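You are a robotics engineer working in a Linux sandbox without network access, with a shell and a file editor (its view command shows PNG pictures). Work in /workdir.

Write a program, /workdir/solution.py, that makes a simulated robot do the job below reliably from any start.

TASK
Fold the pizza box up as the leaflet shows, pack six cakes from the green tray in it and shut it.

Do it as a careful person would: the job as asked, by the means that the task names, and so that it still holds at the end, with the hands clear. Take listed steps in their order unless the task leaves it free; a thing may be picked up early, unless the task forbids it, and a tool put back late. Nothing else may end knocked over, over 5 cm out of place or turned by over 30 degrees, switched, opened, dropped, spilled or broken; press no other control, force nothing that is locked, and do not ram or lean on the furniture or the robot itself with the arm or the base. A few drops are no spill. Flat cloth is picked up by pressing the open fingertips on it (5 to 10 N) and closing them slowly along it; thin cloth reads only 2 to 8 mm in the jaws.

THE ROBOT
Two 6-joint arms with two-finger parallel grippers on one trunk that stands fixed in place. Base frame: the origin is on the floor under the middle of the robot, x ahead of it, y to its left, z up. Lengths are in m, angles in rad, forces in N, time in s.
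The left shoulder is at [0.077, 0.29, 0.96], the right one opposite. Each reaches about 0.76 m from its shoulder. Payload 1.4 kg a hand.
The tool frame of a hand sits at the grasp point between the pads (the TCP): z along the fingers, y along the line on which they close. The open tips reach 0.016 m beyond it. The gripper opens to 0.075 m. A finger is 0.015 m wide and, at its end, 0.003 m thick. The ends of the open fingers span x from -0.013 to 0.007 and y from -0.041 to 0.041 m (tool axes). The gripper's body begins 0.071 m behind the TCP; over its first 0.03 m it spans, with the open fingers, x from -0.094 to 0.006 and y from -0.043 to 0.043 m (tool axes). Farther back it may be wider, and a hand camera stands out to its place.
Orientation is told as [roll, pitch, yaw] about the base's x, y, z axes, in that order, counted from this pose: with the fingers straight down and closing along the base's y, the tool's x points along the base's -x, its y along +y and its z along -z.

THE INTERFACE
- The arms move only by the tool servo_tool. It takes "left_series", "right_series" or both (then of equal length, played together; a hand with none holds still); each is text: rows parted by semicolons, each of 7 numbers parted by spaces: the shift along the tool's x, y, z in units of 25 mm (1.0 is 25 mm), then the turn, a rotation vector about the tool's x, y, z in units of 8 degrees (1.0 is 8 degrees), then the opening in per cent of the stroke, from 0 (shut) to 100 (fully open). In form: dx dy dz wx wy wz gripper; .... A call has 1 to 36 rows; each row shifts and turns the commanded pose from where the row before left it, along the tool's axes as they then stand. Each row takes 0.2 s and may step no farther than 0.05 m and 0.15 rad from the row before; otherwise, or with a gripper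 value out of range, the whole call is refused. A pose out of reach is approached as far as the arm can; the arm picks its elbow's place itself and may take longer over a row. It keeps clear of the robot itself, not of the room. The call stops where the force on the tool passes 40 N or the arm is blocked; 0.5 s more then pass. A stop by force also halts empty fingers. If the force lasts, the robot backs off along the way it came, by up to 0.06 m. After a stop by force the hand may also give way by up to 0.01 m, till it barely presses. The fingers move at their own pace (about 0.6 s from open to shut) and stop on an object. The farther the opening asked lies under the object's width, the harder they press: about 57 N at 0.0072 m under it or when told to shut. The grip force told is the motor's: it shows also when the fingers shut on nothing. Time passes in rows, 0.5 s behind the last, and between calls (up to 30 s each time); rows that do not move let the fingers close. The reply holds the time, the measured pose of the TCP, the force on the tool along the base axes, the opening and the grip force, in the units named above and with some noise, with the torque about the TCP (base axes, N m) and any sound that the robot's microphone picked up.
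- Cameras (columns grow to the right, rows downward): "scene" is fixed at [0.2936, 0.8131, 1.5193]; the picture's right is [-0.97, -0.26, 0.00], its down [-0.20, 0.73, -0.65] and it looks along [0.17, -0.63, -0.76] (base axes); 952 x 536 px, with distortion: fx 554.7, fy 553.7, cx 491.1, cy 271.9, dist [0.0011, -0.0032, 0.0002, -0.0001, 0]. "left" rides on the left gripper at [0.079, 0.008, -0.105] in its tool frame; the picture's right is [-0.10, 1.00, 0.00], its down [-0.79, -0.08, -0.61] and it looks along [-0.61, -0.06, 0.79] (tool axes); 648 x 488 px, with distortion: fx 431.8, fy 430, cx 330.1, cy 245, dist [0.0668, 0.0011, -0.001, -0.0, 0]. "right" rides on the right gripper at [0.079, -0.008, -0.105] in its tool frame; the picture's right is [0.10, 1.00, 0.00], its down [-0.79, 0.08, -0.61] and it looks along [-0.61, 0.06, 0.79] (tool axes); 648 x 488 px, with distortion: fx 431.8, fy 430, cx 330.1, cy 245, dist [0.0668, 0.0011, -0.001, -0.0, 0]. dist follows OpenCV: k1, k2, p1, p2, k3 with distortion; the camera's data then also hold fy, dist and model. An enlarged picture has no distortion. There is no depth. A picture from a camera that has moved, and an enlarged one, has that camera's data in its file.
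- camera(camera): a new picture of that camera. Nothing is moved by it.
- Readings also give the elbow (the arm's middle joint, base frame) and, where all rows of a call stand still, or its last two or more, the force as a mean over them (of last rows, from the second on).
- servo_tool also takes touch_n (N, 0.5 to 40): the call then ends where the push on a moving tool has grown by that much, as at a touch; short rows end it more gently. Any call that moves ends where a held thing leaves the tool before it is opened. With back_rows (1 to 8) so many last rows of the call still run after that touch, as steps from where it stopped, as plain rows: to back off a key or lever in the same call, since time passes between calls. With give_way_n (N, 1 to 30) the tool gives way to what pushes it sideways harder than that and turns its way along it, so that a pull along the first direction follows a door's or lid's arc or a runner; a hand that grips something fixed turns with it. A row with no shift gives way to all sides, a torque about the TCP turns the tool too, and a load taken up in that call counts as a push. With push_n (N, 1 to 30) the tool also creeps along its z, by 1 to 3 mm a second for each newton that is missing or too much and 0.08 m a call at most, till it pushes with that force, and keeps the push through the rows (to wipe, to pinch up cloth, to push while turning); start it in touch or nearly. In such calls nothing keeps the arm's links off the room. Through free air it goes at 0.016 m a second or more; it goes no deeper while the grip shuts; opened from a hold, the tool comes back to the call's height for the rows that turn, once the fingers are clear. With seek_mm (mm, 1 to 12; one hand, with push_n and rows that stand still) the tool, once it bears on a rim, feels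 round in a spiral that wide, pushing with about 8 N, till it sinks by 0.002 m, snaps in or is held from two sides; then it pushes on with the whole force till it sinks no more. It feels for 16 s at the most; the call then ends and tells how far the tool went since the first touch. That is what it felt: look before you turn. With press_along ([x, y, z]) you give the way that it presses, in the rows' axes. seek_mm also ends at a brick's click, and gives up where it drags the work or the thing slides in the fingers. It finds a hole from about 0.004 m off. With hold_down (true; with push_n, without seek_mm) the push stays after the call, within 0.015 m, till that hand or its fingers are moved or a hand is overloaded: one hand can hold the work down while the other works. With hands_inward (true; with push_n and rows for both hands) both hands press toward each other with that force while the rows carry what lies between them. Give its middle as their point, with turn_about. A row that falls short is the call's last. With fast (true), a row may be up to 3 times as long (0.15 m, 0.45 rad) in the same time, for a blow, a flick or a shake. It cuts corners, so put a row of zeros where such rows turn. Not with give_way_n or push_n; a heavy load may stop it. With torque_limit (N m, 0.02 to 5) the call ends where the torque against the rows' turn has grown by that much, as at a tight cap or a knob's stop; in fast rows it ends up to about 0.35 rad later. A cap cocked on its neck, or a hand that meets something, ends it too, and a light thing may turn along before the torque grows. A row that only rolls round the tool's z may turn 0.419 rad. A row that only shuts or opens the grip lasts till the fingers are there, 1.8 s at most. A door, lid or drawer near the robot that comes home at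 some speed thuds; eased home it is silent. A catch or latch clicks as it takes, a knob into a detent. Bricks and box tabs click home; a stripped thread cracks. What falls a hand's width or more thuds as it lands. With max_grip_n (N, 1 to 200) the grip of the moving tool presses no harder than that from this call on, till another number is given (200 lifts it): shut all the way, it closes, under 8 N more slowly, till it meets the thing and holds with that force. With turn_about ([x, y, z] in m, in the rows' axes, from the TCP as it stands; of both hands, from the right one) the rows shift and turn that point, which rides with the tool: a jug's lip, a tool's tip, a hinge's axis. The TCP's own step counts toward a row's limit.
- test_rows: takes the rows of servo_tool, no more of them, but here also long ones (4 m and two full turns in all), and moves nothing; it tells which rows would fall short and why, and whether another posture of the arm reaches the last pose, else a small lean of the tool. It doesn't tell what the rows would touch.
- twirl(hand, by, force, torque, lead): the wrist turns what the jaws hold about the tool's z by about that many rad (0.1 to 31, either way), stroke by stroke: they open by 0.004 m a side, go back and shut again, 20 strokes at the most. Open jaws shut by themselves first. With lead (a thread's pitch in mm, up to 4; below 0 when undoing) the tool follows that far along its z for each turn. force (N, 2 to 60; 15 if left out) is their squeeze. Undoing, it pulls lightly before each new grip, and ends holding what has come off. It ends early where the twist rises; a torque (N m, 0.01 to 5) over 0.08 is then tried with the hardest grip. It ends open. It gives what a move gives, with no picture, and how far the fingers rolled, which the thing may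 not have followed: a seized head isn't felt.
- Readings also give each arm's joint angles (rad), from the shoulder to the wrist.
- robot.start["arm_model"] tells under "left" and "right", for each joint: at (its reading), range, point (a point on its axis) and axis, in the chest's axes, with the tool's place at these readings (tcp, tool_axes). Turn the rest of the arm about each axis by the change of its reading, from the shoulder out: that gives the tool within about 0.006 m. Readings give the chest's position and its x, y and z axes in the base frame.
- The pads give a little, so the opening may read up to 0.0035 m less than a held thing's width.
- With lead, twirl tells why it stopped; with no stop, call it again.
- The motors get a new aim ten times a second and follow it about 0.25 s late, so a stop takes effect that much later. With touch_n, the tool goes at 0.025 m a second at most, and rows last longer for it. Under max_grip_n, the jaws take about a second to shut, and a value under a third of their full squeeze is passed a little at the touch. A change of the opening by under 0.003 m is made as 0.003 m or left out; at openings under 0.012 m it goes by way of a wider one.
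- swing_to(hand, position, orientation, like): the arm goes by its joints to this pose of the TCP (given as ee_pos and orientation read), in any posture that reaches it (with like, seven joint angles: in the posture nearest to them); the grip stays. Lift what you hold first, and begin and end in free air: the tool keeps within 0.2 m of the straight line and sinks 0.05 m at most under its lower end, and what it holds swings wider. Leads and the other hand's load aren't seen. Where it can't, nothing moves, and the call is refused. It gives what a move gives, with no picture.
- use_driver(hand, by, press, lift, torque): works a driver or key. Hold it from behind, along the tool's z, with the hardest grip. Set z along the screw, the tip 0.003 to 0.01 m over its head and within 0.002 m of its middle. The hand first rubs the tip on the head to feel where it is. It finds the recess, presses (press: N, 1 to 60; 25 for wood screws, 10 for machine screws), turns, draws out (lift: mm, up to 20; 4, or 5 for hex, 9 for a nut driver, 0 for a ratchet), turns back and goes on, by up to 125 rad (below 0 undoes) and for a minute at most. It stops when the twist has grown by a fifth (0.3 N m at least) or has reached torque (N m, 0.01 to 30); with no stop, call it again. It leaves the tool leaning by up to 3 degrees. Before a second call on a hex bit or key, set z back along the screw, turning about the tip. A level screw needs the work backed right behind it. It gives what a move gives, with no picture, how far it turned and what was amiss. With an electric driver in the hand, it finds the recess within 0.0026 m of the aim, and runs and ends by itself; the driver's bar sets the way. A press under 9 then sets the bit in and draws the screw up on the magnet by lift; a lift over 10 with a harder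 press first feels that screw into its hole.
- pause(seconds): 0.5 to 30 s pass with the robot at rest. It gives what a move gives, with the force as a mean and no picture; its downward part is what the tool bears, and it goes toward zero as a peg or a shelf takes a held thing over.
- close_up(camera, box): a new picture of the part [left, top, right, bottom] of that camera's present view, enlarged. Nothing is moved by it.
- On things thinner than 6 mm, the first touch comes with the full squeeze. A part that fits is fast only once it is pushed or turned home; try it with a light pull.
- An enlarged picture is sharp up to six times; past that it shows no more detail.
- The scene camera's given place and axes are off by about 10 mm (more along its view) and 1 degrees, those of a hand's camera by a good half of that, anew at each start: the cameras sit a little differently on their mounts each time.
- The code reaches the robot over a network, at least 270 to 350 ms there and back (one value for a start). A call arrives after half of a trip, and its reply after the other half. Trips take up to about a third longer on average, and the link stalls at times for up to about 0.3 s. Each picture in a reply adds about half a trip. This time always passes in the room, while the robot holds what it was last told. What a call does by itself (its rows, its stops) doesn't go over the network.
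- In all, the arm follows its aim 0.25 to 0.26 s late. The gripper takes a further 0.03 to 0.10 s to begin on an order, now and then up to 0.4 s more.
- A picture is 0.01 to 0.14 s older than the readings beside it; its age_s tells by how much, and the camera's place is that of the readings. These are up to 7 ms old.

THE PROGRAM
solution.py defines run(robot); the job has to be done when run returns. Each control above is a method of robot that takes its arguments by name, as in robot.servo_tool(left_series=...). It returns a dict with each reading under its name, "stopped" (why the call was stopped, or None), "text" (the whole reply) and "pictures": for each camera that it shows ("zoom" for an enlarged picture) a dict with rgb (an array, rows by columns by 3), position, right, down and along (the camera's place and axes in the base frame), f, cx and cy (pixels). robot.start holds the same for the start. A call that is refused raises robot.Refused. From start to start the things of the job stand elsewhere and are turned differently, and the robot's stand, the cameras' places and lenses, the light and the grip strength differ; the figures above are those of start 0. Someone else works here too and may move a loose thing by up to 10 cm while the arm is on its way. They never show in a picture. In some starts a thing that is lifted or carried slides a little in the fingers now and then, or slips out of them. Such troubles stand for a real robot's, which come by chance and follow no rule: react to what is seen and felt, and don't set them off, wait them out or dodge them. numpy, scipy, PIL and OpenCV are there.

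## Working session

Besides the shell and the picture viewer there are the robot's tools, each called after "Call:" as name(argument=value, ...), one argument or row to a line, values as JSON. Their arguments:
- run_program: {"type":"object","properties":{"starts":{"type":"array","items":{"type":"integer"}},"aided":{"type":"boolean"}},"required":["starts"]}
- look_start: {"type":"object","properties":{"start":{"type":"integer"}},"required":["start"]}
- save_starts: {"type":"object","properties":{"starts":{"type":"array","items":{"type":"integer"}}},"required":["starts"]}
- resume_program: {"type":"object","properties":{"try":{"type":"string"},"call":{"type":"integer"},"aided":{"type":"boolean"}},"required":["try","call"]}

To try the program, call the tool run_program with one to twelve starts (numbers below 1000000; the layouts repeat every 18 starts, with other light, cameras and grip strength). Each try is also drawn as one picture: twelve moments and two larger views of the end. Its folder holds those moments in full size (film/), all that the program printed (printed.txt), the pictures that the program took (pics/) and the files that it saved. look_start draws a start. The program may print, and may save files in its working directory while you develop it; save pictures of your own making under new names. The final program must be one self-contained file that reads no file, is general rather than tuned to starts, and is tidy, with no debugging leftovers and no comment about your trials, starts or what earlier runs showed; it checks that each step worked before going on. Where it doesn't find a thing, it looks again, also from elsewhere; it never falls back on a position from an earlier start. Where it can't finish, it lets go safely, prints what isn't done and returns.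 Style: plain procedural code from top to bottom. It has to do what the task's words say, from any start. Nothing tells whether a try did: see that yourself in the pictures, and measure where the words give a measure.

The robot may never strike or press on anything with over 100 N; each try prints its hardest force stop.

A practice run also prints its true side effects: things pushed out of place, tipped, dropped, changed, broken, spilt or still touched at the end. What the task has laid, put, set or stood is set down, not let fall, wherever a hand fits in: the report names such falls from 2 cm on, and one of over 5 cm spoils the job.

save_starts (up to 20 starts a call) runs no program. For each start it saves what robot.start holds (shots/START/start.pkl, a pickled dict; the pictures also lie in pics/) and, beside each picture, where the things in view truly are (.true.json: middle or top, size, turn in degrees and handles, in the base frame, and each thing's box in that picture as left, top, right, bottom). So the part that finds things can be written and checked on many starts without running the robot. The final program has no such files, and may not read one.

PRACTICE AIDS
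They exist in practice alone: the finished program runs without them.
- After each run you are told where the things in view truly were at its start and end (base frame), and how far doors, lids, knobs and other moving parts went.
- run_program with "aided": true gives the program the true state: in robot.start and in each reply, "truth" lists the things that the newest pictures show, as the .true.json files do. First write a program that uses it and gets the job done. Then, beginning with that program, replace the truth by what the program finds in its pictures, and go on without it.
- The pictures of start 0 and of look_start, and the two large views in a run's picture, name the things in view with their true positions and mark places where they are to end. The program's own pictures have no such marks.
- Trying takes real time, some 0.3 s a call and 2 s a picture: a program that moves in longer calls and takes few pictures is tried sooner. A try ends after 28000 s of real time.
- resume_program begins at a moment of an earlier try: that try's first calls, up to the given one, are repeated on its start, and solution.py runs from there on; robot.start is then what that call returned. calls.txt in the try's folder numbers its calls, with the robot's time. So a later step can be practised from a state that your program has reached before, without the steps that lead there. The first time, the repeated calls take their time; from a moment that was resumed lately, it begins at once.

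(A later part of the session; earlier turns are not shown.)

```bash
cd /workdir; for s in 19 32 21 20 28 27 35 25 22; do echo "##### $s"; awk '/=== raising the lid/{p=1} /=== (bring|packing)/{if(p)exit} p' runs/079_start$s/dbg.txt | grep -v '^  look\|^plan\|^taken\|^moved\|^  >>' | cut -c1-170 | grep '===\|seen\|peak\|^lid' | cut -c1-150; done
```

```text
##### 19
=== raising the lid try 0 t=1129 call 381 real 1238 cpu 116
lid t=1178 LF=-0 L=41 | [ 14  44 178] d[-1 -7  1] r[0 1 1] F[-4  5 -4] g2 | [-28   6  -3] d[-8  1 -6] r[0 1 0] F[-1 -6 22] g0
  seen [411. 168.   5.] err [3.3 1.9 0.8] IW 92/97 BW 31/28 L 51/52
=== folding the near wing try 0 t=1214 call 411 real 1330 cpu 123
  seen [438. 113.  31.] err [5.  0.3 1.2] IW 92/97
  seen [441. 115.  30.] err [ 6.2 -1.5  1. ] IW 92/97
peak t=1312 box 442,112,29/0 NW=155 NS=91 LF=-9 L=35 | [-74 165 140] d[-1  2  0] r[ 0  0 -2] F[0 0 0] g2 | [-102  -48   25] d[ 0 -2 -1] r[0 0 0] F[ 1 
  seen [437. 119.  30.] err [2.5 1.8 1.3] IW 92/97 BW 26/32 L 47/39 NW 95/93
=== folding the far wing try 0 t=1353 call 455 real 1527 cpu 156
  seen [437. 107.  60.] err [ 3.8 -4.6  1.4] IW 92/97 BW 26/32 L 47/40
peak t=1417 box 442,105,59/1 FW=154 LF=-14 L=43 | [ 72 150 139] d[-1 -1 -1] r[-1  1  3] F[ 2 -1  1] g2 | [-97 -20  21] d[-4 -2 -3] r[0 1 0] F[0 0 9] g
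  seen [433. 108.  60.] err [ 0.8 -1.4  0.4] IW 92/97 BW 29/30 L 45/43 FW 85/92
=== folding the lid flap try 0 t=1457 call 483 real 1702 cpu 186
  seen [426.  73.   5.] err [ 3.5 -6.2  0.4] IW 92/97 FW 85/92
  seen [445. 116.  -0.] err [ 6.8 -2.9  0.9] IW 92/97 FW 85/92
peak t=1560 LF=111 L=39 FW=92 | [ 26 215 137] d[ 0 -2 -3] r[-1  0  0] F[-1  1  1] g2 | [-107  -19   28] d[0 2 0] r[0 1 0] F[-1 -2 10] g2
  seen [445. 119.   0.] err [ 3.2 -3.6  0.2] IW 92/97 BW 14/17 L 42/38 LF 64/66 FW 85/92
##### 32
=== raising the lid try 0 t=1114 call 376 real 1172 cpu 120
lid t=1162 box 392,160,-4/0 L=44 BW=69 FBE=88 | [-45  46 174] d[ 0 -6 -3] r[1 1 0] F[-2  4 -4] g2 | [-48   3  -4] d[-4 -2 -7] r[-1  1  0] F[ 1 -3 28] 
  seen [392. 162.  -3.] err [7.2 0.3 0.7] BW 25/26 L 55/54
=== folding the near wing try 0 t=1197 call 406 real 1258 cpu 127
  seen [437. 114.  31.] err [ 4.2 -2.6  0.9] 
peak t=1261 box 437,111,31/0 NW=153 LF=-16 L=38 | [-74 168 134] d[-1  1 -2] r[ 0 -1 -3] F[-1 -2  1] g2 | [-103  -46   22] d[-4 -2 -4] r[0 1 0] F[1 0 9
  seen [433. 119.  32.] err [3.1 2.2 0.8] BW 18/29 L 54/40 LF 0/-5 NW 94/92
=== folding the far wing try 0 t=1302 call 436 real 1419 cpu 154
  seen [385. 109.  44.] err [ 0.1 -2.6  0.3] BW 18/29 L 54/40 LF 0/-5
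peak t=1362 box 391,106,43/0 FW=155 L=34 LF=-17 | [ 73 152 135] d[ 1 -5  2] r[-2  0  2] F[ 1 -3 -1] g2 | [-99 -18  22] d[ 1 -3 -2] r[-1  0 -1] F[ 1 -1
  seen [384. 112.  45.] err [ 0.3 -0.2  1.3] BW 25/32 L 50/40 LF 0/-6 FW 66/93
=== folding the far wing try 1 t=1399 call 464 real 1609 cpu 183
  seen [403. 115.  46.] err [-0.6 -1.6  1. ] BW 25/31 L 50/40 LF 0/-6 FW 66/93
peak t=1458 box 409,110,45/0 FW=155 LF=-18 L=38 | [ 75 147 142] d[ 2 -2  2] r[-1  0  2] F[ 1 -3  0] g2 | [-101   -3   20] d[-5 -1 -6] r[0 1 0] F[-2  0
  seen [403. 117.  47.] err [1.5 0.5 0.9] BW 31/31 L 42/42 LF 0/-7 FW 85/93
=== folding the lid flap try 0 t=1495 call 492 real 1752 cpu 211
  seen [382. 115.   0.] err [ 4.1 -1.   0.1] LF 0/-7 FW 85/93
peak t=1552 box 384,109,-1/2 LF=111 L=39 BW=11 FBE=84 | [ 28 215 139] d[ 1 -2 -2] r[-1 -1  0] F[-1  1  1] g2 | [-105  -21   28] d[-1 -2  0] r[0 0 0] F
  seen [383. 117.   2.] err [4.7 0.2 0.6] BW 21/17 L 33/38 LF 69/66 FW 85/93
##### 21
=== raising the lid try 0 t=1154 call 380 real 1196 cpu 115
lid t=1204 box 391,173,-3/0 BW=68 L=45 | [-46  47 173] d[-1 -4 -2] r[2 1 0] F[-3  4 -4] g2 | [-25  18  -5] d[-6 -3 -8] r[-1  1  0] F[-1 -6 25] g0
  seen [391. 170.  -3.] err [ 4.9 -0.5  0.1] WT 86/92 IW 92/87 BW 26/27 L 54/53
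=== folding the near wing try 0 t=1236 call 408 real 1293 cpu 124
  seen [384. 186.  -2.] err [ 5.  -1.7 -0. ] WT 86/92 IW 92/87 BW 24/28 L 56/52 NW 2/1
=== folding the near wing try 1 t=1296 call 422 real 1394 cpu 152
  seen [442. 110.  31.] err [10.1 -5.1  1.1] WT 86/92 IW 92/87
peak t=1364 box 432,115,30/0 NW=155 LF=-22 L=34 BW=31 | [-75 171 134] d[-2  2  0] r[ 0 -1 -2] F[-1  0  0] g2 | [-106  -39   21] d[-4  1 -5] r[0 1 0] F
  seen [432. 116.  31.] err [ 2.3 -0.1 -0.2] WT 86/92 IW 92/87 BW 21/32 L 54/41 LF 0/-10 NW 99/93
=== folding the far wing try 0 t=1406 call 452 real 1609 cpu 181
  seen [409. 115.  60.] err [ 1.8 -2.1  0.3] WT 86/92 IW 92/87 BW 21/32 L 54/41 LF 0/-10 NW 99/93
peak t=1474 box 408,117,59/0 FW=154 L=41 LF=-15 | [ 72 146 137] d[-1 -5  0] r[-1  1  1] F[ 0 -2 -1] g2 | [-101  -21   22] d[-1 -1 -2] r[0 1 0] F[0 1 8
  seen [407. 116.  60.] err [ 0.1 -1.2  0. ] WT 86/92 IW 92/87 BW 26/30 L 49/44 LF 0/-10 FW 80/92 NW 99/93
=== folding the far wing try 1 t=1514 call 480 real 1770 cpu 213
  seen [382. 115.  60.] err [ 1.1 -3.6  0.6] WT 86/92 IW 92/87 LF 0/-10 FW 80/92 NW 99/93
peak t=1576 box 381,118,59/0 FW=155 LF=-16 L=43 | [ 74 149 142] d[1 0 1] r[-1  0  1] F[ 1 -1  0] g2 | [-98   3  24] d[ 0 -1 -1] r[0 0 0] F[ 1 -1  8] g
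  seen [381. 116.  60.] err [ 0.7 -1.4  0.8] WT 86/92 IW 92/87 BW 30/29 L 43/46 LF 0/-10 FW 86/93 NW 99/93
=== folding the lid flap try 0 t=1613 call 508 real 1885 cpu 243
  seen [378. 112. -12.] err [ 0.9 -2.3 -0.1] WT 86/92 IW 92/87 LF 0/-10 FW 86/93 NW 99/93
peak t=1676 box 378,115,-12/0 LF=110 L=42 BW=10 | [ 22 213 137] d[-4 -3 -5] r[-1  1  0] F[-2  1  0] g2 | [-102  -41   25] d[-1  1 -1] r[0 1 0] F[-1 -2
  seen [380. 110. -12.] err [ 2.9 -5.2 -0.2] WT 86/92 BW 13/16 L 39/39 LF 62/65 FW 86/93 NW 99/93
##### 20
=== raising the lid try 0 t=1230 call 412 real 1314 cpu 131
lid t=1279 BW=70 L=42 | [-46  45 179] d[-1 -8 -1] r[1 1 0] F[-2  5 -4] g2 | [-25  19  -4] d[-6 -1 -7] r[-1  1  0] F[-1 -5 23] g0
  seen [425. 160.   5.] err [4.8 1.1 1.3] WT 91/80 IW 89/99 BW 26/25 L 53/53
=== folding the near wing try 0 t=1310 call 440 real 1413 cpu 139
  seen [425. 185.   5.] err [4.5 3.1 1. ] WT 91/86 BW 27/26 L 50/51 NW 3/1
=== folding the near wing try 1 t=1368 call 454 real 1539 cpu 167
  seen [441. 110.  31.] err [ 8.6 -5.2  1.1] WT 91/86
peak t=1433 box 432,110,32/0 NW=154 LF=-16 L=34 | [-76 175 135] d[-3  3  0] r[ 1 -1 -2] F[-1 -1  1] g2 | [-105  -38   20] d[-5  0 -5] r[0 1 1] F[0 0 7
  seen [434. 117.  32.] err [2.9 1.5 0.7] WT 91/86 BW 24/30 L 48/41 NW 95/92
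=== folding the far wing try 0 t=1474 call 484 real 1695 cpu 195
  seen [382. 114.  60.] err [ 4.5 -3.6  0.2] WT 91/86 BW 24/30 L 48/41
peak t=1539 box 382,110,59/1 NS=92 FW=154 LF=-14 | [ 73 154 140] d[0 0 1] r[-1  0  2] F[ 0 -1  0] g2 | [-100  -18   22] d[-1 -2 -2] r[0 1 0] F[0 1 5] 
  seen [380. 116.  60.] err [ 1.6 -0.5  0.3] WT 91/86 BW 30/28 L 42/44 FW 87/92
=== folding the lid flap try 0 t=1577 call 512 real 1833 cpu 225
  seen [369.  61.   6.] err [ 1.9 -2.7  0.3] WT 91/86
  seen [385. 110.  -0.] err [ 5.9 -2.   0.9] WT 91/86
peak t=1690 LF=110 L=41 | [ 24 215 141] d[-2 -2  0] r[0 1 0] F[-1  0  0] g2 | [-107  -15   28] d[-1 -2  0] r[-1  1  0] F[ 0 -2 10] g2
  seen [381. 113.   0.] err [ 3.4 -2.2  0.3] WT 91/86 BW 15/18 L 44/40 LF 64/65
##### 28
=== raising the lid try 0 t=1122 call 379 real 1197 cpu 118
lid t=1171 BW=68 L=44 FBE=88 | [-45  47 173] d[ 0 -5  0] r[1 1 0] F[-3  4 -4] g2 | [-28  21  -4] d[-7  0 -7] r[0 1 0] F[-1 -4 23] g0
  seen [392. 160.  -1.] err [2.5 2.4 0.5] BW 28/27 L 53/53 FBE 82/88
=== folding the near wing try 0 t=1201 call 407 real 1292 cpu 125
  seen [407. 110.  30.] err [5.1 0.8 0. ] FBE 82/88
peak t=1266 box 406,111,30/0 NW=155 LF=-9 L=36 | [-77 169 137] d[-4  2 -1] r[ 0  0 -1] F[ 0 -1  1] g2 | [-104  -50   12] d[ -7  -7 -14] r[-5  3  1] F[
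  seen [401. 113.  30.] err [0.  5.  0.3] BW 28/31 L 46/41 NW 98/93
=== folding the far wing try 0 t=1307 call 437 real 1429 cpu 153
  seen [392. 107.  60.] err [ 3.6 -6.5  1. ] NW 98/93
peak t=1374 box 391,114,60/0 FW=155 LF=-14 | [ 76 152 142] d[3 1 0] r[0 1 3] F[ 1 -2 -1] g2 | [-98 -16  20] d[ 3 -8 -4] r[-3  3  0] F[-1  2  7] g2
  seen [392. 112.  61.] err [2.1 1.8 0.2] BW 33/32 L 41/42 FW 67/92 NW 98/93
=== folding the far wing try 1 t=1412 call 465 real 1635 cpu 185
  seen [386. 106.  59.] err [ 0.6 -3.7  0.4] FW 67/92 NW 98/93
peak t=1475 box 386,111,60/0 FW=155 LF=-10 L=43 | [ 71 148 146] d[-2  1  0] r[0 1 2] F[ 1 -1  2] g2 | [-97 -17  24] d[ 0 -5  0] r[-2  2  0] F[ 2 -2  8
  seen [385. 109.  61.] err [1.7 1.6 0.6] BW 32/31 L 42/44 FW 69/93 NW 98/93
=== folding the far wing try 2 t=1512 call 493 real 1768 cpu 217
  seen [440. 114.  61.] err [ 3.7 -1.4  1. ] FW 69/93 NW 98/93
peak t=1576 box 440,117,60/0 FW=154 LF=-12 L=29 | [ 72 176 134] d[-1  1 -2] r[0 1 2] F[ 0 -2 -2] g2 | [-100  -17   21] d[ 0  2 -3] r[-1  2  0] F[-3  2
  seen [435. 116.  61.] err [-0.5  0.8  0.8] BW 31/29 L 38/40 FW 88/93 NW 98/93
=== folding the lid flap try 0 t=1612 call 522 real 1898 cpu 247
  seen [384. 108.  -0.] err [3.3 3.9 0.9] NW 98/93
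  seen [379. 111.   0.] err [0.2 3.1 1.1] NW 98/93
peak t=1715 box 382,111,-1/1 LF=112 L=35 | [ 28 212 135] d[ 2 -4 -7] r[-3 -1  0] F[-1 -1  0] g2 | [-99 -41  26] d[ 2  0 -2] r[-1  0 -1] F[ 0 -1  9] g2
  seen [379. 106.  -0.] err [ 1.  -1.3  0.6] BW 18/18 L 39/39 LF 67/66 NW 98/93
##### 27
=== raising the lid try 0 t=1108 call 374 real 1172 cpu 117
lid t=1157 box 400,164,-4/0 BW=70 L=43 | [-47  46 175] d[-2 -6 -1] r[2 1 0] F[-3  4 -4] g2 | [-25  19  -4] d[-6 -2 -7] r[-1  1  0] F[-1 -5 24] g0
  seen [395. 171.  -3.] err [-0.3  1.1  1.1] BW 26/25 L 53/54
=== folding the near wing try 0 t=1192 call 404 real 1265 cpu 124
  seen [438. 115.  30.] err [ 3.4 -1.3  1.2] 
peak t=1256 box 436,113,30/0 NW=154 LF=-14 L=36 | [-74 171 135] d[-1  1 -1] r[ 0  0 -2] F[-2 -1  0] g2 | [-103  -44   23] d[-3  3 -3] r[0 1 0] F[0 1 9
  seen [435. 119.  30.] err [2.  1.9 0.5] BW 21/30 L 53/41 NW 97/92
=== folding the far wing try 0 t=1297 call 434 real 1388 cpu 152
  seen [382. 114.  60.] err [ 2.4 -1.7  1. ] BW 21/30 L 53/41
peak t=1360 box 384,112,59/0 FW=154 L=40 LF=-14 | [ 73 149 138] d[ 0 -3  1] r[-2  1  3] F[-1 -2  0] g2 | [-100  -21   22] d[ 0 -2 -2] r[-1  0  0] F[0 
  seen [378. 115.  60.] err [-2.   0.6  1.1] BW 24/30 L 51/43 FW 76/92
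=== folding the far wing try 1 t=1398 call 462 real 1564 cpu 182
  seen [378. 113.  60.] err [-2.1 -0.6  1. ] BW 24/30 L 51/43 FW 76/92
peak t=1460 box 383,110,59/0 FW=154 LF=-12 L=40 | [ 77 146 144] d[ 4 -1  3] r[-1  0  2] F[ 1 -2  0] g2 | [-100   -1   23] d[-2  0 -3] r[0 1 0] F[-1  1
  seen [378. 114.  60.] err [-1.1  0.   1.4] BW 31/29 L 43/45 FW 82/92
=== folding the lid flap try 0 t=1498 call 490 real 1701 cpu 211
  seen [377. 119. -11.] err [-1.9  5.1  0.6] FW 82/92
peak t=1559 box 382,112,-12/1 LF=111 L=37 FW=92 | [ 26 210 140] d[ 0 -5 -2] r[-1  0  0] F[-2  1  0] g2 | [-100  -46   27] d[-1  0  1] r[0 0 0] F[ 1 -3
  seen [383. 112. -12.] err [ 3.5 -3.4  0.2] BW 12/18 L 45/39 LF 53/66 FW 82/92
##### 35
=== raising the lid try 0 t=1223 call 403 real 1274 cpu 167
lid t=1273 L=43 BW=70 | [-15  47 175] d[ 0 -5 -1] r[1 0 0] F[-4  5 -5] g2 | [-50  20  -4] d[-6 -1 -7] r[-1  1  0] F[-1 -5 26] g0
  seen [381. 160.   2.] err [3.1 1.3 0.2] BW 28/27 L 53/53 NBE 98/93
=== folding the near wing try 0 t=1308 call 433 real 1366 cpu 174
  seen [413. 110.  30.] err [ 5.4  0.2 -0.2] NBE 98/93
peak t=1369 box 409,112,30/0 NW=155 LF=-18 L=36 | [-76 167 136] d[-3  0 -2] r[ 0  0 -2] F[-3 -1  0] g2 | [-103  -39   27] d[-1  1  1] r[0 1 0] F[0 0 9
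  seen [411. 113.  30.] err [ 2.4  3.5 -0.3] BW 22/31 L 51/39 LF 0/-8 NBE 98/93 NW 98/93
=== folding the far wing try 0 t=1410 call 462 real 1552 cpu 203
  seen [411. 112.  59.] err [-0.8 -0.6 -0.5] BW 22/31 L 51/40 LF 0/-8 NBE 98/93 NW 98/93
peak t=1477 box 413,115,59/0 FW=155 LF=-15 L=38 | [ 73 151 139] d[ 1 -5  2] r[-2  0  2] F[-1 -4 -1] g2 | [-101  -21   21] d[-1 -2 -3] r[0 1 0] F[0 2 8
  seen [414. 113.  59.] err [ 1.6  1.6 -0.2] BW 25/29 L 47/42 LF 0/-8 NBE 98/93 FW 86/93 NW 98/93
=== folding the lid flap try 0 t=1515 call 490 real 1693 cpu 233
  seen [375. 109. -12.] err [ 1.  -1.3 -0.3] L 47/42 LF 0/-8 NBE 98/93 FW 86/93 NW 98/93
peak t=1579 LF=110 | [ 25 216 136] d[-1 -2 -1] r[-1  0  0] F[-2  0  1] g2 | [-103  -39   22] d[-5  0 -4] r[0 1 0] F[ 0 -1  9] g2
  seen [378. 104. -13.] err [ 5.  -2.2 -0.7] BW 12/16 L 40/40 LF 64/65 NBE 98/93 FW 86/93 NW 98/92
##### 25
=== raising the lid try 0 t=1100 call 363 real 1237 cpu 142
lid t=1148 box 408,156,6/0 BW=71 L=41 | [-50  45 175] d[-5 -6  1] r[1 2 1] F[-5  3 -4] g2 | [-56  18  -4] d[-11  -1  -7] r[0 3 0] F[ 2 -2 23] g0
  seen [406. 162.   6.] err [2.8 3.  0.4] WT 89/84 BW 25/25 L 52/52
=== folding the near wing try 0 t=1182 call 393 real 1326 cpu 151
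  seen [448. 141.  30.] err [ 7.2 -6.8  0.2] WT 89/84
peak t=1247 NW=154 LF=-19 L=35 | [-72 175 133] d[1 1 0] r[ 1 -1 -2] F[-1  1  0] g2 | [-106  -30   24] d[-2  3 -2] r[0 1 0] F[0 1 9] g2
  seen [447. 148.  30.] err [4.6 3.1 0.3] WT 89/84 BW 22/31 L 50/40 LF 0/-8 NW 93/92
=== folding the far wing try 0 t=1288 call 423 real 1496 cpu 179
  seen [443. 134.  62.] err [ 4.6 -0.7  1.7] WT 89/84 BW 22/31 L 50/40 LF 0/-8
peak t=1356 box 444,130,60/1 FW=154 LF=-16 L=42 | [ 74 154 138] d[ 1 -2  1] r[-1  1  2] F[ 1 -1  0] g2 | [-107  -15   18] d[-5  0 -6] r[0 1 0] F[-2  0
  seen [444. 137.  61.] err [2.  2.5 0.3] WT 89/84 BW 23/29 L 51/43 LF 0/-8 FW 85/92
=== folding the lid flap try 0 t=1396 call 452 real 1697 cpu 208
  seen [422. 126.  34.] err [ 3.9  0.4 -0.5] WT 89/84 BW 23/29 L 51/44 LF 0/-8 FW 85/92
  seen [385. 114.  -0.] err [-1.9  0.8 -0.3] WT 89/84 BW 23/29 L 51/44 LF 0/-8 FW 85/92
peak t=1510 box 388,108,-1/2 LF=112 L=40 | [ 30 220 136] d[4 0 1] r[-1 -1  1] F[-1  1  1] g2 | [-105  -22   30] d[ 2 -3  2] r[ 0  0 -1] F[2 0 9] g2
  seen [390. 114.   0.] err [6.3 1.1 0.2] WT 89/84 BW 9/15 L 46/38 LF 59/66 FW 85/92
##### 22
=== raising the lid try 0 t=1089 call 361 real 1136 cpu 114
lid t=1140 box 392,155,-3/0 BW=69 L=44 | [-46  46 174] d[-1 -5 -3] r[2 1 0] F[-3  4 -4] g2 | [-26  19  -4] d[-6 -1 -7] r[0 1 0] F[-1 -7 26] g0
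  seen [395. 160.  -2.] err [ 3.  -0.   0.3] IW 90/96 BW 28/26 L 53/54
=== folding the near wing try 0 t=1173 call 391 real 1244 cpu 121
  seen [437. 114.  30.] err [ 3.5 -2.   1. ] IW 90/96
peak t=1231 box 433,113,30/0 NW=155 LF=-10 L=38 | [-73 166 138] d[0 0 0] r[ 0  0 -2] F[-1 -2  0] g2 | [-99   1  26] d[-2  1 -1] r[0 0 0] F[-2  0 10] g
  seen [436. 116.  31.] err [3.3 0.2 0.6] IW 90/96 BW 30/30 L 41/40 NW 96/92
=== folding the far wing try 0 t=1274 call 420 real 1368 cpu 150
  seen [381. 106.  59.] err [ 5.6 -7.6  0.4] IW 90/96
peak t=1338 box 376,109,59/1 NS=91 FW=154 LF=-13 L=36 | [ 74 157 145] d[1 3 2] r[-1  1  2] F[ 0 -2 -1] g2 | [-95 -20  21] d[-3 -4 -3] r[-1  0  0] F[-1
  seen [378. 107.  59.] err [ 1.2 -0.2  1.3] IW 90/96 BW 35/32 L 39/41 FW 88/92
=== folding the lid flap try 0 t=1377 call 448 real 1508 cpu 179
  seen [408. 127.   0.] err [4.  0.8 0.2] IW 90/96
  seen [425. 176.  -1.] err [2.7 0.2 1.2] IW 90/96 BW 34/31 L 40/44 LF 2/-1
=== folding the lid flap try 1 t=1473 call 477 real 1631 cpu 207
  seen [412. 126. -25.] err [0.6 2.1 0.9] IW 90/96
peak t=1533 box 409,120,-26/0 LF=112 L=36 | [ 27 208 137] d[ 1 -5 -7] r[-2  0 -1] F[-1 -3  0] g2 | [-100  -21   26] d[ 4 -1 -1] r[ 0  0 -1] F[2 2 6] g
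  seen [416. 120. -26.] err [ 5.4 -3.1  0.4] IW 90/96 BW 18/18 L 38/38 LF 68/66
```

```bash
cd /workdir; for s in 19 21 28 22; do echo "##### $s"; grep -B3 -m1 '=== shutting' runs/079_start$s/dbg.txt | grep seen | cut -c1-170; awk '/=== shutting the lid/{p=1} p' runs/079_start$s/dbg.txt | grep -v '^  look\|^plan\|^taken\|^moved\|^locate' | cut -c1-200 | head -42; done
```

```text
##### 19
  seen [420. 113.   6.] err [ 1.9 -0.6  0.4] IW 92/97 BW 20/18 L 38/40 FW 85/92
=== shutting the lid try 0 t=1878 call 648 real 2114 cpu 247
TIGHT route left -10
sq [ 3. 36.] [ 0 31] F[0 0] t=1944 box 433,112,9/0 BW=88 L=66
over t=1950 box 434,109,9/0 BW=85 L=71 NBE=90 | [-16  55  61] d[-2 -1 -4] r[1 1 0] F[ 2  1 -1] g75 | [  2 -96 116] d[ 2 -2  3] r[0 0 0] F[ 0 -1  0] g36
sq [ 2. 40.] [20 46] F[0 1] t=1953 LF=69 L=73
sq [ 0. 40.] [10 32] F[3 1] t=1955 box 433,106,8/0 LF=91 L=78
sq [-1. 41.] [ 5 22] F[7 0] t=1958 box 433,104,6/0 LF=112 BW=87 L=84
sq [-2. 45.] [ 4 15] F[10  7] t=1960 box 433,105,6/0 LF=122 BW=90
sq [-4. 46.] [11 18] F[-1 -2] t=1963 box 434,101,6/0 LF=104 BW=87
sq [-4. 46.] [35 33] F[ 0 -2] t=1966 LF=92
above t=1973  | [ -5 152  90] d[-1  1 -1] r[1 0 0] F[-2 -1  0] g75 | [  0 -43  87] d[ 0 -1 -3] r[0 0 0] F[ 1 -1  1] g0
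home t=1975 LF=86 L=93 | [ -4 152  90] d[ 0  1 -1] r[1 0 0] F[-1  0  0] g75 | [ -2 -42  51] d[-2  0 -4] r[-1  0  0] F[0 0 3] g0
  seen [429. 107.   6.] err [ 2.7  0.6 -0. ] IW 92/97 BW 94/88 L 84/94 FBE 82/90 NBE 95/90 FW 85/92
##### 21
  seen [414. 116.   6.] err [1.6 1.  0.4] WT 86/92 BW 14/16 L 43/40 FW 86/93 NW 99/93
=== shutting the lid try 0 t=1923 call 624 real 2183 cpu 288
sq [ 6. 38.] [-1 32] F[2 1] t=1991 box 411,121,8/0 BW=89 L=61
over t=1997 box 412,114,8/0 BW=84 L=65 NBE=90 FBE=89 | [-17  57  64] d[-2  1 -2] r[1 0 0] F[1 1 0] g75 | [ -2 -93 113] d[-2  1  0] r[0 0 0] F[-1  0  1] g36
sq [ 3. 43.] [21 48] F[-1  0] t=2000 box 412,113,8/0 
sq [-4. 44.] [12 37] F[3 1] t=2003 box 411,106,8/0 BW=86
sq [-3. 48.] [ 9 28] F[8 1] t=2005 box 411,110,8/0 LF=70 BW=90
sq [-5. 51.] [ 8 14] F[10  5] t=2008 L=68 LF=67
sq [-4. 50.] [14 18] F[-1 -2] t=2011 LF=61 BW=89 L=71
sq [-4. 50.] [35 37] F[-1 -1] t=2013 LF=57
above t=2021 L=76 BW=86 | [ -4 153  90] d[ 0  1 -1] r[1 0 0] F[-3 -2  0] g75 | [  3 -42  94] d[3 0 4] r[ 1 -1  0] F[1 0 1] g0
home t=2023 LF=36 L=89 | [ -4 153  90] d[ 1  1 -1] r[1 0 0] F[-2 -1  0] g75 | [ -1 -43  60] d[-1 -1  5] r[0 0 0] F[-1 -2  6] g0
home t=2025 LF=30 | [ -3 153  90] d[ 1  1 -1] r[1 0 0] F[-2 -1  0] g75 | [  0 -43  58] d[ 0 -1  3] r[1 0 0] F[-1 -2  7] g0
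home t=2027 LF=21 BW=87 | [ -3 153  90] d[ 1  1 -1] r[1 0 0] F[-2  0  0] g75 | [  0 -43  56] d[ 0 -1  1] r[1 0 0] F[-2 -4  8] g0
  seen [412. 112.   8.] err [2.2 1.8 0.8] BW 79/82 L 65/60 LF 90/34 FW 86/92 NW 99/92
=== shutting the lid try 1 t=2054 call 664 real 2322 cpu 301
AGAIN shutting the lid
sq [-2. 56.] [ 1 27] F[1 1] t=2101 box 410,115,8/0 L=65 BW=91 LF=34 NBE=97
over t=2107 NBE=94 | [-14  53  78] d[ 1 -4 12] r[-2  0  0] F[0 1 5] g75 | [ -3 -92 112] d[-3  2  0] r[-1  0  0] F[0 0 0] g36
sq [-2. 55.] [22 48] F[1 2] t=2110 LF=43 L=75
sq [-3. 56.] [13 37] F[3 1] t=2113 box 410,114,8/0 LF=49 L=81
sq [-0. 56.] [ 9 32] F[9 2] t=2116 box 411,115,8/0 L=87 BW=87 NBE=90
sq [-0. 55.] [ 3 24] F[8 6] t=2118 box 413,116,8/0 LF=15 L=90
sq [-2. 55.] [14 25] F[ 0 -1] t=2121 LF=34 L=88 BW=88
sq [-2. 55.] [37 37] F[-1 -1] t=2124 L=80
above t=2131 box 413,115,8/0 LF=36 L=77 BW=86 | [ -5 151  91] d[-1 -1  0] r[0 0 0] F[-1 -1  1] g75 | [  6 -41  94] d[6 1 4] r[0 0 0] F[ 0 -1  1] g0
home t=2134 box 413,116,8/0 LF=25 L=90 BW=87 | [ -5 151  91] d[-1 -1  0] r[0 0 0] F[-1 -1  1] g75 | [ -2 -44  58] d[-2 -3  3] r[-1  0  0] F[2 0 5] g0
home t=2136 LF=20 | [ -5 151  91] d[-1 -1  0] r[0 0 0] F[-2 -1  0] g75 | [ -2 -44  57] d[-2 -3  2] r[-1  0  0] F[ 0 -2  6] g0
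  seen [414. 118.   8.] err [1.5 1.8 0.5] BW 79/82 L 64/60 LF 90/34 FW 86/92 NW 99/92
=== shutting the lid try 2 t=2162 call 699 real 2450 cpu 314
AGAIN shutting the lid
sq [-2. 55.] [ 1 27] F[1 0] t=2210 box 413,122,8/0 L=65 BW=91 LF=34 NBE=96
over t=2216 box 413,121,8/0 NBE=94 | [-13  54  79] d[ 1 -4 11] r[-2  0  0] F[0 1 4] g75 | [  0 -92 114] d[0 1 1] r[-1  0  0] F[ 1 -1  0] g36
sq [-2. 55.] [21 47] F[0 1] t=2219 LF=43 L=75
sq [-3. 55.] [12 35] F[2 0] t=2222 box 413,120,8/0 LF=49 L=82
sq [-0. 55.] [ 9 32] F[11  2] t=2224 box 413,121,8/0 L=87 BW=87 NBE=90
sq [ 0. 54.] [ 2 24] F[9 5] t=2227 box 416,123,9/0 LF=16 L=90
sq [-2. 54.] [12 25] F[0 0] t=2230 LF=34 L=87 BW=89
sq [-2. 54.] [37 35] F[ 1 -2] t=2232 L=79
above t=2240 LF=36 L=77 BW=86 | [ -5 153  91] d[-1  1  0] r[1 0 0] F[-1 -1  1] g75 | [  3 -41  93] d[3 1 3] r[0 0 0] F[0 0 2] g0
home t=2242 LF=25 L=90 | [ -5 153  91] d[0 1 0] r[1 0 0] F[-2 -1  0] g75 | [ -2 -44  58] d[-2 -2  3] r[-1  0  0] F[ 0 -2  5] g0
home t=2244 LF=18 | [ -4 153  91] d[0 1 0] r[1 0 0] F[-2 -1  1] g75 | [ -2 -44  56] d[-2 -2  1] r[0 0 0] F[-2 -2  6] g0
  seen [417. 125.   9.] err [1.3 1.8 0.4] BW 79/82 L 65/61 LF 90/34 FW 86/92 NW 99/92
##### 28
  seen [414. 118.   6.] err [1.  1.5 1.3] BW 18/19 L 41/40 NW 98/93
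=== shutting the lid try 0 t=1960 call 661 real 2224 cpu 294
TIGHT route left -9
sq [ 6. 37.] [-1 31] F[0 0] t=2027 box 422,126,8/0 BW=90 L=59
over t=2032 box 424,118,9/0 BW=83 L=64 NBE=90 | [-19  58  64] d[-5  1 -3] r[ 0  1 -1] F[ 2  1 -1] g75 | [ -4 -93 113] d[-4  0  0] r[0 0 0] F[-2 -1  1] g36
sq [ 2. 42.] [21 49] F[1 1] t=2036 box 424,117,9/0 
sq [-4. 43.] [12 35] F[3 2] t=2038 box 424,111,9/0 BW=85
sq [-3. 47.] [ 9 28] F[8 0] t=2041 box 423,115,9/0 FW=90 LF=70 BW=90
sq [-3. 50.] [ 8 14] F[11  4] t=2044 box 423,116,9/0 LF=74 L=68
sq [-3. 49.] [14 19] F[-1 -2] t=2046 box 423,115,9/0 LF=62 L=70
sq [-3. 49.] [35 38] F[-1 -1] t=2049 LF=54 BW=89
above t=2056 L=76 BW=86 | [ -6 150  89] d[-2 -1 -2] r[ 0  0 -1] F[-1  0  1] g75 | [  5 -40  94] d[5 1 4] r[ 1 -1  0] F[1 0 1] g0
home t=2058 LF=37 L=88 BW=87 | [ -6 150  89] d[-2 -1 -2] r[ 0  0 -1] F[-1 -1  0] g75 | [ -1 -43  61] d[-1 -2  6] r[0 0 0] F[-1  0  5] g0
home t=2060 LF=29 | [ -6 151  89] d[-2 -1 -2] r[ 0  0 -1] F[-2  0  0] g75 | [ -1 -43  58] d[-1 -1  3] r[1 0 0] F[-2 -4  8] g0
home t=2062 LF=21 L=90 | [ -6 151  89] d[-2 -1 -2] r[ 0  0 -1] F[-1 -1  0] g75 | [  0 -43  56] d[ 0 -1  1] r[1 0 0] F[-2 -4  8] g0
  seen [421. 118.   9.] err [0.8 4.7 0.3] BW 79/82 L 64/60 LF 90/36 FBE 82/89 NBE 96/90 NW 98/92
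=== shutting the lid try 1 t=2088 call 701 real 2372 cpu 307
AGAIN shutting the lid
sq [ 8. 36.] [-1 28] F[0 0] t=2136 box 420,125,10/0 L=59 LF=36 FBE=90
over t=2141 box 421,119,10/0 LF=38 BW=83 L=64 | [-21  60  62] d[-6  2 -5] r[1 1 0] F[ 1  2 -1] g75 | [ -1 -95 113] d[-1 -1  0] r[-1  0  0] F[ 0 -1  0] g36
sq [ 4. 39.] [19 50] F[1 1] t=2144 LF=68 BW=85 L=73
sq [ 4. 38.] [10 40] F[4 2] t=2147 box 420,119,10/0 LF=84 L=78
sq [ 6. 38.] [ 2 33] F[8 2] t=2150 box 420,120,9/0 LF=106
sq [ 3. 41.] [ 3 12] F[8 5] t=2152 box 421,120,8/1 LF=115 BW=90
sq [ 2. 41.] [12 25] F[ 0 -1] t=2155 box 421,117,9/0 LF=92 BW=86 L=80
sq [ 2. 41.] [32 38] F[-1 -1] t=2157 
above t=2164 FW=91 | [ -7 153  91] d[-3  1 -1] r[ 0  0 -1] F[-1 -1  1] g75 | [  2 -37  93] d[2 4 3] r[-1  0  0] F[ 0 -1  2] g0
home t=2167 LF=87 L=93 | [ -7 153  91] d[-3  1 -1] r[ 0  0 -1] F[-1 -2  0] g75 | [ -3 -42  52] d[-3 -1 -3] r[-1  1  0] F[0 0 2] g0
  seen [418. 126.   9.] err [ 0.1 10.4 -0.4] BW 92/88 L 87/93 FBE 82/89 NBE 96/90 NW 98/92
##### 22
  seen [420. 126.   6.] err [2.6 0.1 0.2] IW 90/96 BW 18/19 L 41/40
=== shutting the lid try 0 t=1774 call 593 real 1935 cpu 252
TIGHT route left -9
sq [ 5. 38.] [-1 30] F[0 0] t=1843 box 423,128,6/0 BW=88 L=62
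over t=1849 box 423,124,7/0 BW=84 L=66 NBE=90 | [-15  59  65] d[-1  2 -1] r[0 0 0] F[3 1 0] g75 | [ -1 -93 117] d[-1  0  5] r[0 0 0] F[-2  0  0] g36
sq [ 4. 43.] [22 41] F[0 1] t=1852 
sq [-4. 44.] [11 32] F[2 1] t=1855 box 422,115,7/0 BW=85
sq [-4. 48.] [ 7 23] F[8 1] t=1857 box 421,118,7/0 LF=71 BW=90
sq [-3. 52.] [ 7 14] F[12  8] t=1860 box 421,119,7/0 LF=73 L=68
sq [-2. 51.] [13 17] F[ 0 -1] t=1863 box 421,116,6/0 LF=63 BW=86 L=74
sq [-2. 51.] [37 33] F[0 0] t=1865 L=75
above t=1873 L=77 | [ -6 152  91] d[-2  0  0] r[0 0 0] F[-2 -1  0] g75 | [  3 -41  90] d[3 1 0] r[ 0 -1  0] F[0 0 2] g0
home t=1876 LF=36 L=89 | [ -6 152  91] d[-2  0  0] r[0 0 0] F[-2 -2  1] g75 | [ -1 -43  61] d[-1 -1  6] r[0 0 0] F[-1 -3  6] g0
home t=1877 LF=28 | [ -6 152  91] d[-2  0  0] r[0 0 0] F[-1 -1  1] g75 | [ -1 -42  59] d[-1 -1  4] r[1 0 0] F[-2 -2  8] g0
home t=1879 LF=14 L=90 | [ -6 152  91] d[-2  0  0] r[0 0 0] F[-1  0  1] g75 | [ -1 -42  56] d[-1 -1  1] r[1 0 0] F[-2 -4  8] g0
  seen [424. 119.   7.] err [ 1.6 -0.1  0.8] IW 90/96 BW 52/53 L 58/58 LF 90/29 FBE 80/86 NBE 95/89
=== shutting the lid try 1 t=1906 call 633 real 2057 cpu 262
AGAIN shutting the lid
sq [ 6. 38.] [-1 28] F[1 1] t=1952 box 417,121,8/0 BW=88 L=62 LF=29
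over t=1957 box 418,115,8/0 BW=84 L=66 FBE=89 | [-17  58  64] d[-3  1 -2] r[0 0 0] F[1 0 0] g75 | [ -2 -92 115] d[-2  2  2] r[-1  0  0] F[0 0 1] g36
sq [ 3. 43.] [20 46] F[0 1] t=1961 box 418,116,8/0 LF=43 BW=86 L=80
sq [ 1. 42.] [12 37] F[3 1] t=1963 box 418,113,8/0 L=86
sq [ 6. 41.] [ 7 36] F[9 2] t=1966 box 421,118,8/0 
sq [ 5. 42.] [ 0 26] F[8 6] t=1969 box 420,119,9/0 LF=21 BW=90 L=87
sq [ 3. 41.] [11 26] F[ 0 -1] t=1971 box 420,117,8/0 LF=28
sq [ 3. 41.] [36 37] F[-1 -2] t=1974 L=83
above t=1981 box 421,114,8/0 L=77 BW=86 | [ -4 152  91] d[1 0 0] r[0 0 0] F[-2 -1  1] g75 | [  4 -39  93] d[4 2 3] r[0 0 0] F[ 0 -1  1] g0
home t=1984 LF=17 L=90 BW=87 | [ -3 152  91] d[1 0 0] r[0 0 0] F[-1 -1  0] g75 | [ -2 -44  58] d[-2 -2  3] r[-1  0  0] F[-3 -1  6] g0
  seen [423. 119.   9.] err [1.2 1.6 0.6] IW 90/96 BW 78/82 L 66/60 LF 90/28 FBE 80/89 NBE 95/89
=== shutting the lid try 2 t=2011 call 666 real 2175 cpu 275
AGAIN shutting the lid
sq [ 6. 38.] [-1 30] F[0 0] t=2059 box 420,121,8/0 L=59 LF=28
over t=2065 box 421,115,8/0 BW=83 L=63 | [-14  61  66] d[ 0  3 -1] r[0 0 0] F[1 1 0] g75 | [  0 -93 117] d[0 1 4] r[-1  0  0] F[2 0 0] g36
sq [ 5. 43.] [22 47] F[-1  1] t=2068 
sq [-3. 45.] [11 34] F[3 0] t=2071 box 420,106,8/0 
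sq [-1. 44.] [ 5 28] F[7 1] t=2073 box 419,112,8/0 BW=90 L=66
sq [ 1. 47.] [ 4 15] F[8 6] t=2076 box 419,114,8/0 L=69 LF=26
sq [ 1. 46.] [13 21] F[-1 -1] t=2079 box 419,113,8/0 BW=88 L=73
sq [ 1. 46.] [36 35] F[-1 -1] t=2081 
above t=2088 box 423,124,12/0 L=57 BW=52 FBE=86 | [ -3 155  93] d[1 3 1] r[0 0 0] F[-1 -1  0] g75 | [  3 -42  85] d[ 3  0 -5] r[-2 -1  0] F[0 0 0] g0
home t=2091  | [ -3 155  93] d[1 3 1] r[0 0 0] F[-1 -2  0] g75 | [ -4 -44  53] d[-4 -3 -2] r[-2  1  0] F[0 0 1] g0
  seen [423. 128.  12.] err [-0.1  1.   0.4] IW 90/96 BW 57/53 L 53/59 LF 90/40 FBE 80/86 NBE 95/89
=== shutting the lid try 3 t=2118 call 699 real 2299 cpu 285
```

```bash
cd /workdir; cat /tmp/pp.py; cat dev/e36.py; cat dev/mk.sh; cat dev/ov.py; cat dev/mkset.py dev/ev.py dev/evs.py; cat dev/mock.py
```

```text
exec(open('/workdir/dev/ov.py').read())
I=[]
for spec in sys.argv[1:]:
    run,t0,t1=spec.split(':')
    for name,r,St,Xs,f in pictures(run):
        if float(t0)<=r['time']<=float(t1):
            im=cv2.imread(f); im=np.clip(im*np.clip(130/np.median(im),0.8,2.5),0,255).astype(np.uint8); im=cv2.resize(im,(520,520*im.shape[0]//im.shape[1]),interpolation=cv2.INTER_AREA)
            cv2.putText(im,'%s %s %.0f'%(run,name,r['time']),(5,18),0,.55,(255,255,0),2); I.append(im)
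sheet(I)


def run(robot):
    begin(robot)
    park('right'); park('left')
    rng = np.random.default_rng(0); out = []
    while len(out) < 420:
        hand = HANDS[len(out) % 2]
        y = rng.uniform(-0.05, 0.42) if hand == 'left' else rng.uniform(-0.3, 0.25)
        point = np.array([0.4, y, TABLE + rng.choice([0.0, 0.03, 0.1, 0.15])]); o = outward(hand, point - [0.1, 0, 0])
        R = rot(cross(o, UP), rng.uniform(-20, 45)) @ rot(o, rng.uniform(-45, 45)) @ rot(UP, rng.uniform(-100, 100)) @ facing(-o)
        tips = [point - [0.006 * k, 0, 0] for k in range(35)]
        m = [joints(hand, t, R)[1] for t in tips]
        if min(m[:22]) < 0.05: continue
        a, A = read_pose(S['reply'], hand); rows = []
        for t in [point + UP * 0.1] + tips:
            shift = A.T @ (t - R @ TIP - a + A @ TIP); turn = Rotation.from_matrix(A.T @ R).as_rotvec()
            rows.append(' '.join('%.5f' % x for x in [*shift / 0.025, *np.degrees(turn) / 8, 50])); a, A = t, R
        try: r = robot.test_rows(**{hand + '_series': ';'.join(rows)})
        except robot.Refused as e: out.append((hand, tips, R, 'REFUSED ' + str(e))); continue
        out.append((hand, tips, R, r['text']))
    pickle.dump(out, open('probe.pkl', 'wb'))
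    print(out[0][3][:300])
#!/bin/bash
cd /workdir; cat dev/kin.py dev/card.py dev/see.py dev/see2.py dev/mot.py dev/act.py dev/dbg.py dev/two.py dev/main.py dev/$1 > solution.py; python3 -m py_compile solution.py
"""offline helpers: pictures of a run with the logged state"""
import sys,pickle,glob,json
exec(open('/workdir/solution.py').read())
def pictures(run):
    run=sorted(glob.glob('/workdir/runs/%s*'%run))[0]; D=pickle.load(open(run+'/log.pkl','rb'))
    F=[f for f in sorted(glob.glob(run+'/pics/*.png'),key=lambda f:int(f.split('/')[-1].split('_')[0])) if not f.split('/')[-1].startswith('000')]
    F=F[-len(D['PICS']):]; out=[]
    for f,(name,r,St,Xs) in zip(F,D['PICS']):
        c={k:np.array(v) if isinstance(v,list) else v for k,v in json.load(open(f.replace('.png','.json'))).items()}; c['rgb']=cv2.imread(f)[:,:,::-1].copy()
        out.append((name,dict(r,pictures={name:c}),St,Xs,f))
    return out
def overlay(view,label='',W=500,fit=True):
    im=np.ascontiguousarray(view['rgb'][:,:,::-1]).copy(); im=np.clip(im*np.clip(130/np.median(im),0.8,2.5),0,255).astype(np.uint8); im[view['open']==0]=im[view['open']==0]*0.75
    _,_,px,n,fl=visible_rim(view)
    s=contrast(colour_steps(view,px,n,np.arange(-2,2.1,1)),fl).max(1)*4 if len(px) else []
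    for p,k in zip(px,s):
        if abs(p).max()<3000: cv2.circle(im,(int(p[0]*8),int(p[1]*8)),12,(0,255,0) if k>0.28 else (0,0,255),-1,cv2.LINE_AA,3)
    im=cv2.resize(im,(W,W*im.shape[0]//im.shape[1]),interpolation=cv2.INTER_AREA); cv2.putText(im,label,(5,18),0,.55,(255,255,0),2); return im
def sheet(I,cols=3):
    H=max(i.shape[0] for i in I); I=[cv2.copyMakeBorder(i,0,H-i.shape[0],0,0,0) for i in I]
    while len(I)%cols: I.append(I[0]*0)
    cv2.imwrite('/tmp/a.png',np.vstack([np.hstack(I[k:k+cols]) for k in range(0,len(I),cols)]))

def true_state(P):
    """per picture: true box pose and hinge angles (last known)"""
    A={}; b=None; out=[]
    for name,r,St,Xs,f in P:
        S['reply']=r; T=truth(); fresh={n:float(t['now']) for n,t in T.items() if n in X and 'now' in t}; A.update(fresh)
        if 'pizza box' in T: b=np.array([*T['pizza box']['centre'][:2],(np.radians(T['pizza box']['yaw'])+1.57)%np.pi-1.57])
        out.append((b,dict(A),fresh))
    return out
"""python3 dev/mkset.py runs... -> /tmp/set/*.pkl, one inspection each"""
import os
exec(open('/workdir/dev/ov.py').read())
os.makedirs('/tmp/set',exist_ok=True); n=0
for run in sum((sorted(glob.glob('/workdir/runs/%s*'%r)) for r in sys.argv[1:]),[]):
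    run=run.split('/')[-1]
    try:
        run_=[d for d in glob.glob('/workdir/runs/'+run)][0]; D=pickle.load(open(run_+'/log.pkl','rb'))
        F=[f for f in sorted(glob.glob(run_+'/pics/*.png'),key=lambda f:int(f.split('/')[-1].split('_')[0])) if not f.split('/')[-1].startswith('000')][-len(D['PICS']):]
        P=[(name,r,St,Xs,f) for f,(name,r,St,Xs) in zip(F,D['PICS'])]; T=true_state(P)
    except Exception as e: print(run,e); continue
    i=0; k=0
    while i<len(P):
        by=P[i][1].get('by',{})
        kind='inspect' if 'inspect' in by else 'look' if 'look' in by else None
        if not kind or 'gauge' not in P[i][2]: i+=1; continue
        j=i+1
        if j<len(P) and kind in P[j][1]['by'] and P[j][0]!=P[i][0] and P[j][1]['call']-P[i][1]['call']<6: j+=1
        name,r,St,Xs,f=P[j-1]
        pickle.dump(dict(kind=kind,pics=[(p[0],{k:v for k,v in p[1].items() if k not in('truth','text')},p[4]) for p in P[i:j]],S=St,X=Xs,box=T[j-1][0],A=T[j-1][1],by=by,run=run),open('/tmp/set/%s_%s_%03d.pkl'%(kind[0],run,i),'wb'))
        i=j; k+=1
    print(run,k,end='; ')
"""python3 dev/ev.py PATCHFILE [pattern] [-v]: runs locate on the logged inspections"""
import sys,glob,os,time
os.environ['OMP_NUM_THREADS']='1'
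exec(open('/workdir/dev/ov.py').read())
from multiprocessing import Pool
cv2.setNumThreads(1)
def note(*a): pass
if len(sys.argv)>1 and sys.argv[1]!='-': exec(open(sys.argv[1]).read() if os.path.exists(sys.argv[1]) else sys.argv[1])
def setup(f):
    C=pickle.load(open(f,'rb')); S.update(C['S']); X.update(C['X']); by=C['by'].get('inspect',{}); hinges=list(by.get('hinges',())); guesses=by.get('guesses',({},))
    rs=np.random.RandomState(int(f[-7:-4]))
    for n,a in C['A'].items():
        if n not in hinges and abs(angle_of(n)-a)>10 and n not in guesses[0]: believe(n,a+3*rs.randn())
    if len(hinges)==1 and hinges[0].endswith('side') and C['A'][hinges[0]]>20:
        for e in ('front','back'): hinges.append(hinges[0].replace('side',e+' ear')); believe(hinges[-1],-20)
    views=[]
    for name,r,p in C['pics']:
        c={k:np.array(v) if isinstance(v,list) else v for k,v in json.load(open(p.replace('.png','.json'))).items()}; c['rgb']=cv2.imread(p)[:,:,::-1].copy()
        views.append(view_of(name,c,r))
    return C,views,hinges,guesses
def one(f):
    C,views,hinges,guesses=setup(f); t=time.process_time()
    found=locate(views,hinges,guesses)
    e=(X['box']-S['gauge']-C['box'])*[1000,1000,57.3]
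    return f[11:-4],found,e,{n:(angle_of(n),C['A'][n]) for n in [*hinges,*guesses[0]] if n in C['A']},time.process_time()-t,len(views),S['fits'][-1],S['fits']
if __name__=='__main__':
    F=sorted(glob.glob('/tmp/set/i_%s*.pkl'%(sys.argv[2] if len(sys.argv)>2 else '')))
    with Pool(2) as P: R=P.map(one,F,4)
    pickle.dump(R,open('/tmp/ev.pkl','wb'))
    E=np.array([r[2] for r in R if r[5]==2]); print(len(R),'box mean',E.mean(0).round(1),'sd',E.std(0).round(1),'p95',np.percentile(abs(E),95,axis=0).round(1),'cpu %.1f'%np.mean([r[4] for r in R]),'lost',sum(not r[1] for r in R))
    H={}
    for r in R:
        for n,(a,b) in r[3].items(): H.setdefault(ab(n)+('+' if b>25 else ''),[]).append(a-b)
    print(' '.join('%s %.0f±%.0f'%(n,np.median(v),np.percentile(abs(v-np.median(v)),85)) for n,v in H.items()))
    for r in R:
        bad=['%s %.0f/%.0f'%(ab(n),a,b) for n,(a,b) in r[3].items() if abs(a-b)>(20 if n in('wall top','inner wall') else 10)]
        if bad or (abs(r[2])>[12,12,3]).any() or not r[1]: print(' ',r[0],r[2].round(0),*bad,'%.2f'%r[6],end=';')
"""python3 dev/evs.py PATCH cases...: overlays of the estimate"""
import sys
cases=sys.argv[2:]; sys.argv=sys.argv[:2]
exec(open('/workdir/dev/ev.py').read().split("if __name__")[0])
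I=[]
for c in cases:
    C,views,hinges,guesses=setup('/tmp/set/i_%s.pkl'%(c if c[0]=='0' and c[3]=='_' and 'start' in c else '076_start'+c))
    locate(views,hinges,guesses); a=agreement(views)[0]
    I+=[overlay(v,c+' '+' '.join('%s %.0f/%.0f'%(ab(n),angle_of(n),C['A'].get(n,0)) for n in hinges),W=640)[:410] for v in views]
    X['box']=C['box']+S['gauge']
    for n,t in C['A'].items(): believe(n,t)
    fit(views,hinges,BOX_DOUBT,(16,10,6,3)); print(c,'est %.1f truth %.1f'%(a,agreement(views)[0]),[round(angle_of(n)) for n in hinges])
sheet(I,2)
"""dry run with perfect arms and no vision: python3 dev/mock.py 'starts' -> /tmp/mock/START.txt, prints the flags"""
import sys,pickle,os,io,contextlib,numpy as np,cv2,re
from scipy.spatial.transform import Rotation as Ro
from multiprocessing import Pool
EDGE=[.23,.35,.19,.24,.28,.29,.25,.19,.165,.23,.24,.18,.22,.19,.18,.28,.24,.19]
TRAY={12:(.4,-.15,0),0:(.457,-.142,24),1:(.545,-.171,-91),2:(.351,-.259,-146),4:(.494,-.113,-58),7:(.43,-.146,-135),8:(.351,-.077,121),9:(.459,-.293,-116),11:(.378,-.109,-70),14:(.427,-.163,89),15:(.525,-.057,-9),16:(.462,-.143,-174),17:(.386,-.189,103)}
SRC=open('/workdir/solution.py').read()
class Robot:
    class Refused(Exception): pass
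    def __init__(s,k,G):
        s.G=G; s.start=pickle.load(open(f'/workdir/shots/{k}/start.pkl','rb')); s.start.pop('truth',None); s.r={k:v for k,v in s.start.items() if k!='pictures'}; s.r.update(text='',stopped=None); s.t=0; s.n=0; s.pics=0
    def servo_tool(s,**k):
        s.n+=1; G=s.G
        for h in G['HANDS']:
            if h+'_series' in k:
                tip,R=G['read_pose'](s.r,h); p=tip-R@G['TIP']; rows=k[h+'_series'].split(';'); assert len(rows)<=36
                for row in rows:
                    x=np.array(row.split(),float); assert np.isfinite(x).all(); p=p+R@x[:3]*.025; R=R@G['turned'](np.radians(x[3:6]*8))
                s.r=dict(s.r,**{h+'_ee_pos':list(p),h+'_orientation':list(Ro.from_matrix(R@G['DOWN'].T).as_euler('xyz')),h+'_grip_width':x[6]*.00075})
        s.t+=len(rows)*.2+.9; s.r['time']=s.t; return dict(s.r,pictures={})
    def camera(s,camera): s.pics+=1; s.t+=.6; return dict(text='',stopped=None,pictures={camera:s.start['pictures'][camera]})
    def pause(s,seconds): s.t+=seconds; return dict(s.r,pictures={})
def world(k):
    import json,glob
    G={'__name__':'sol'}; exec(compile(SRC,'solution.py','exec'),G); G['MOCK']=True; S=G['S']
    real=G['measured']; G['measured']=lambda h: (S['aim',h][0]+G['FLEX']*S['aim',h][3][:3],S['aim',h][1]) if ('aim',h) in S else real(h)
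    S['mock edge']=EDGE[k]; C=[]; tray=dict(centre=TRAY[k][:2],yaw=TRAY[k][2]) if k in TRAY else None
    for f in glob.glob(f'/workdir/shots/{k}/pics/*.true.json'):
        for t in (lambda j:j if isinstance(j,list) else j['things'])(json.load(open(f))):
            if t['name']=='green tray': tray=t
    a=np.radians(tray['yaw']); S['mock cakes']=[np.array([*tray['centre'][:2],.744])+G['turned']([0,0,a])@[u,v,0] for u in (-.0395,.0395) for v in (-.079,0,.079)]
    G['snap']=lambda n:G['picture'](n); G['cakes_in']=lambda v:[]; G['calibrate']=lambda *a:[None]; G['take_stock']=lambda *a:0
    return G,Robot(k,G)
def one(k):
    G,r=world(k); out=io.StringIO()
    with contextlib.redirect_stdout(out):
        try: G['run'](r)
        except Exception: import traceback; print('  !CRASH',traceback.format_exc()[-600:].replace('\n',' / '))
    os.makedirs('/tmp/mock',exist_ok=True); t=out.getvalue(); open(f'/tmp/mock/{k}.txt','w').write(t)
    res=[]; st=''; W={}
    for l in t.split('\n'):
        if l.startswith('==='): st=re.sub(r' try.*|folding the |=== ','',l)[:22]
        m=re.match(r'  !(\D+) (-?\d+) (.*)',l)
        if m and 'CRASH' not in l: key=st,m[1],m[3].split('<')[0]; W[key]=min(W.get(key,999),int(m[2]))
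        elif l.startswith('plan ') and 0!=float(l.split()[1])<(.0 if 'ear' in st or 'wing' in st or 'flap' in st else .2): W[st,l[:10],'']=''
        elif l.startswith(('TROUBLE','  !','TIGHT','SHIFT')): W[st,l[:700],'']=''
    return '%d t=%.0f calls %d pics %d: '%(k,r.t,r.n,r.pics)+'; '.join('%s: %s %s %s'%(a,b.replace('right','r').replace('left','l'),v,c) for (a,b,c),v in W.items())
if __name__=='__main__':
    with Pool(2) as P:
        for s in P.imap(one,eval('['+sys.argv[1]+']')): print(s,flush=True)
```

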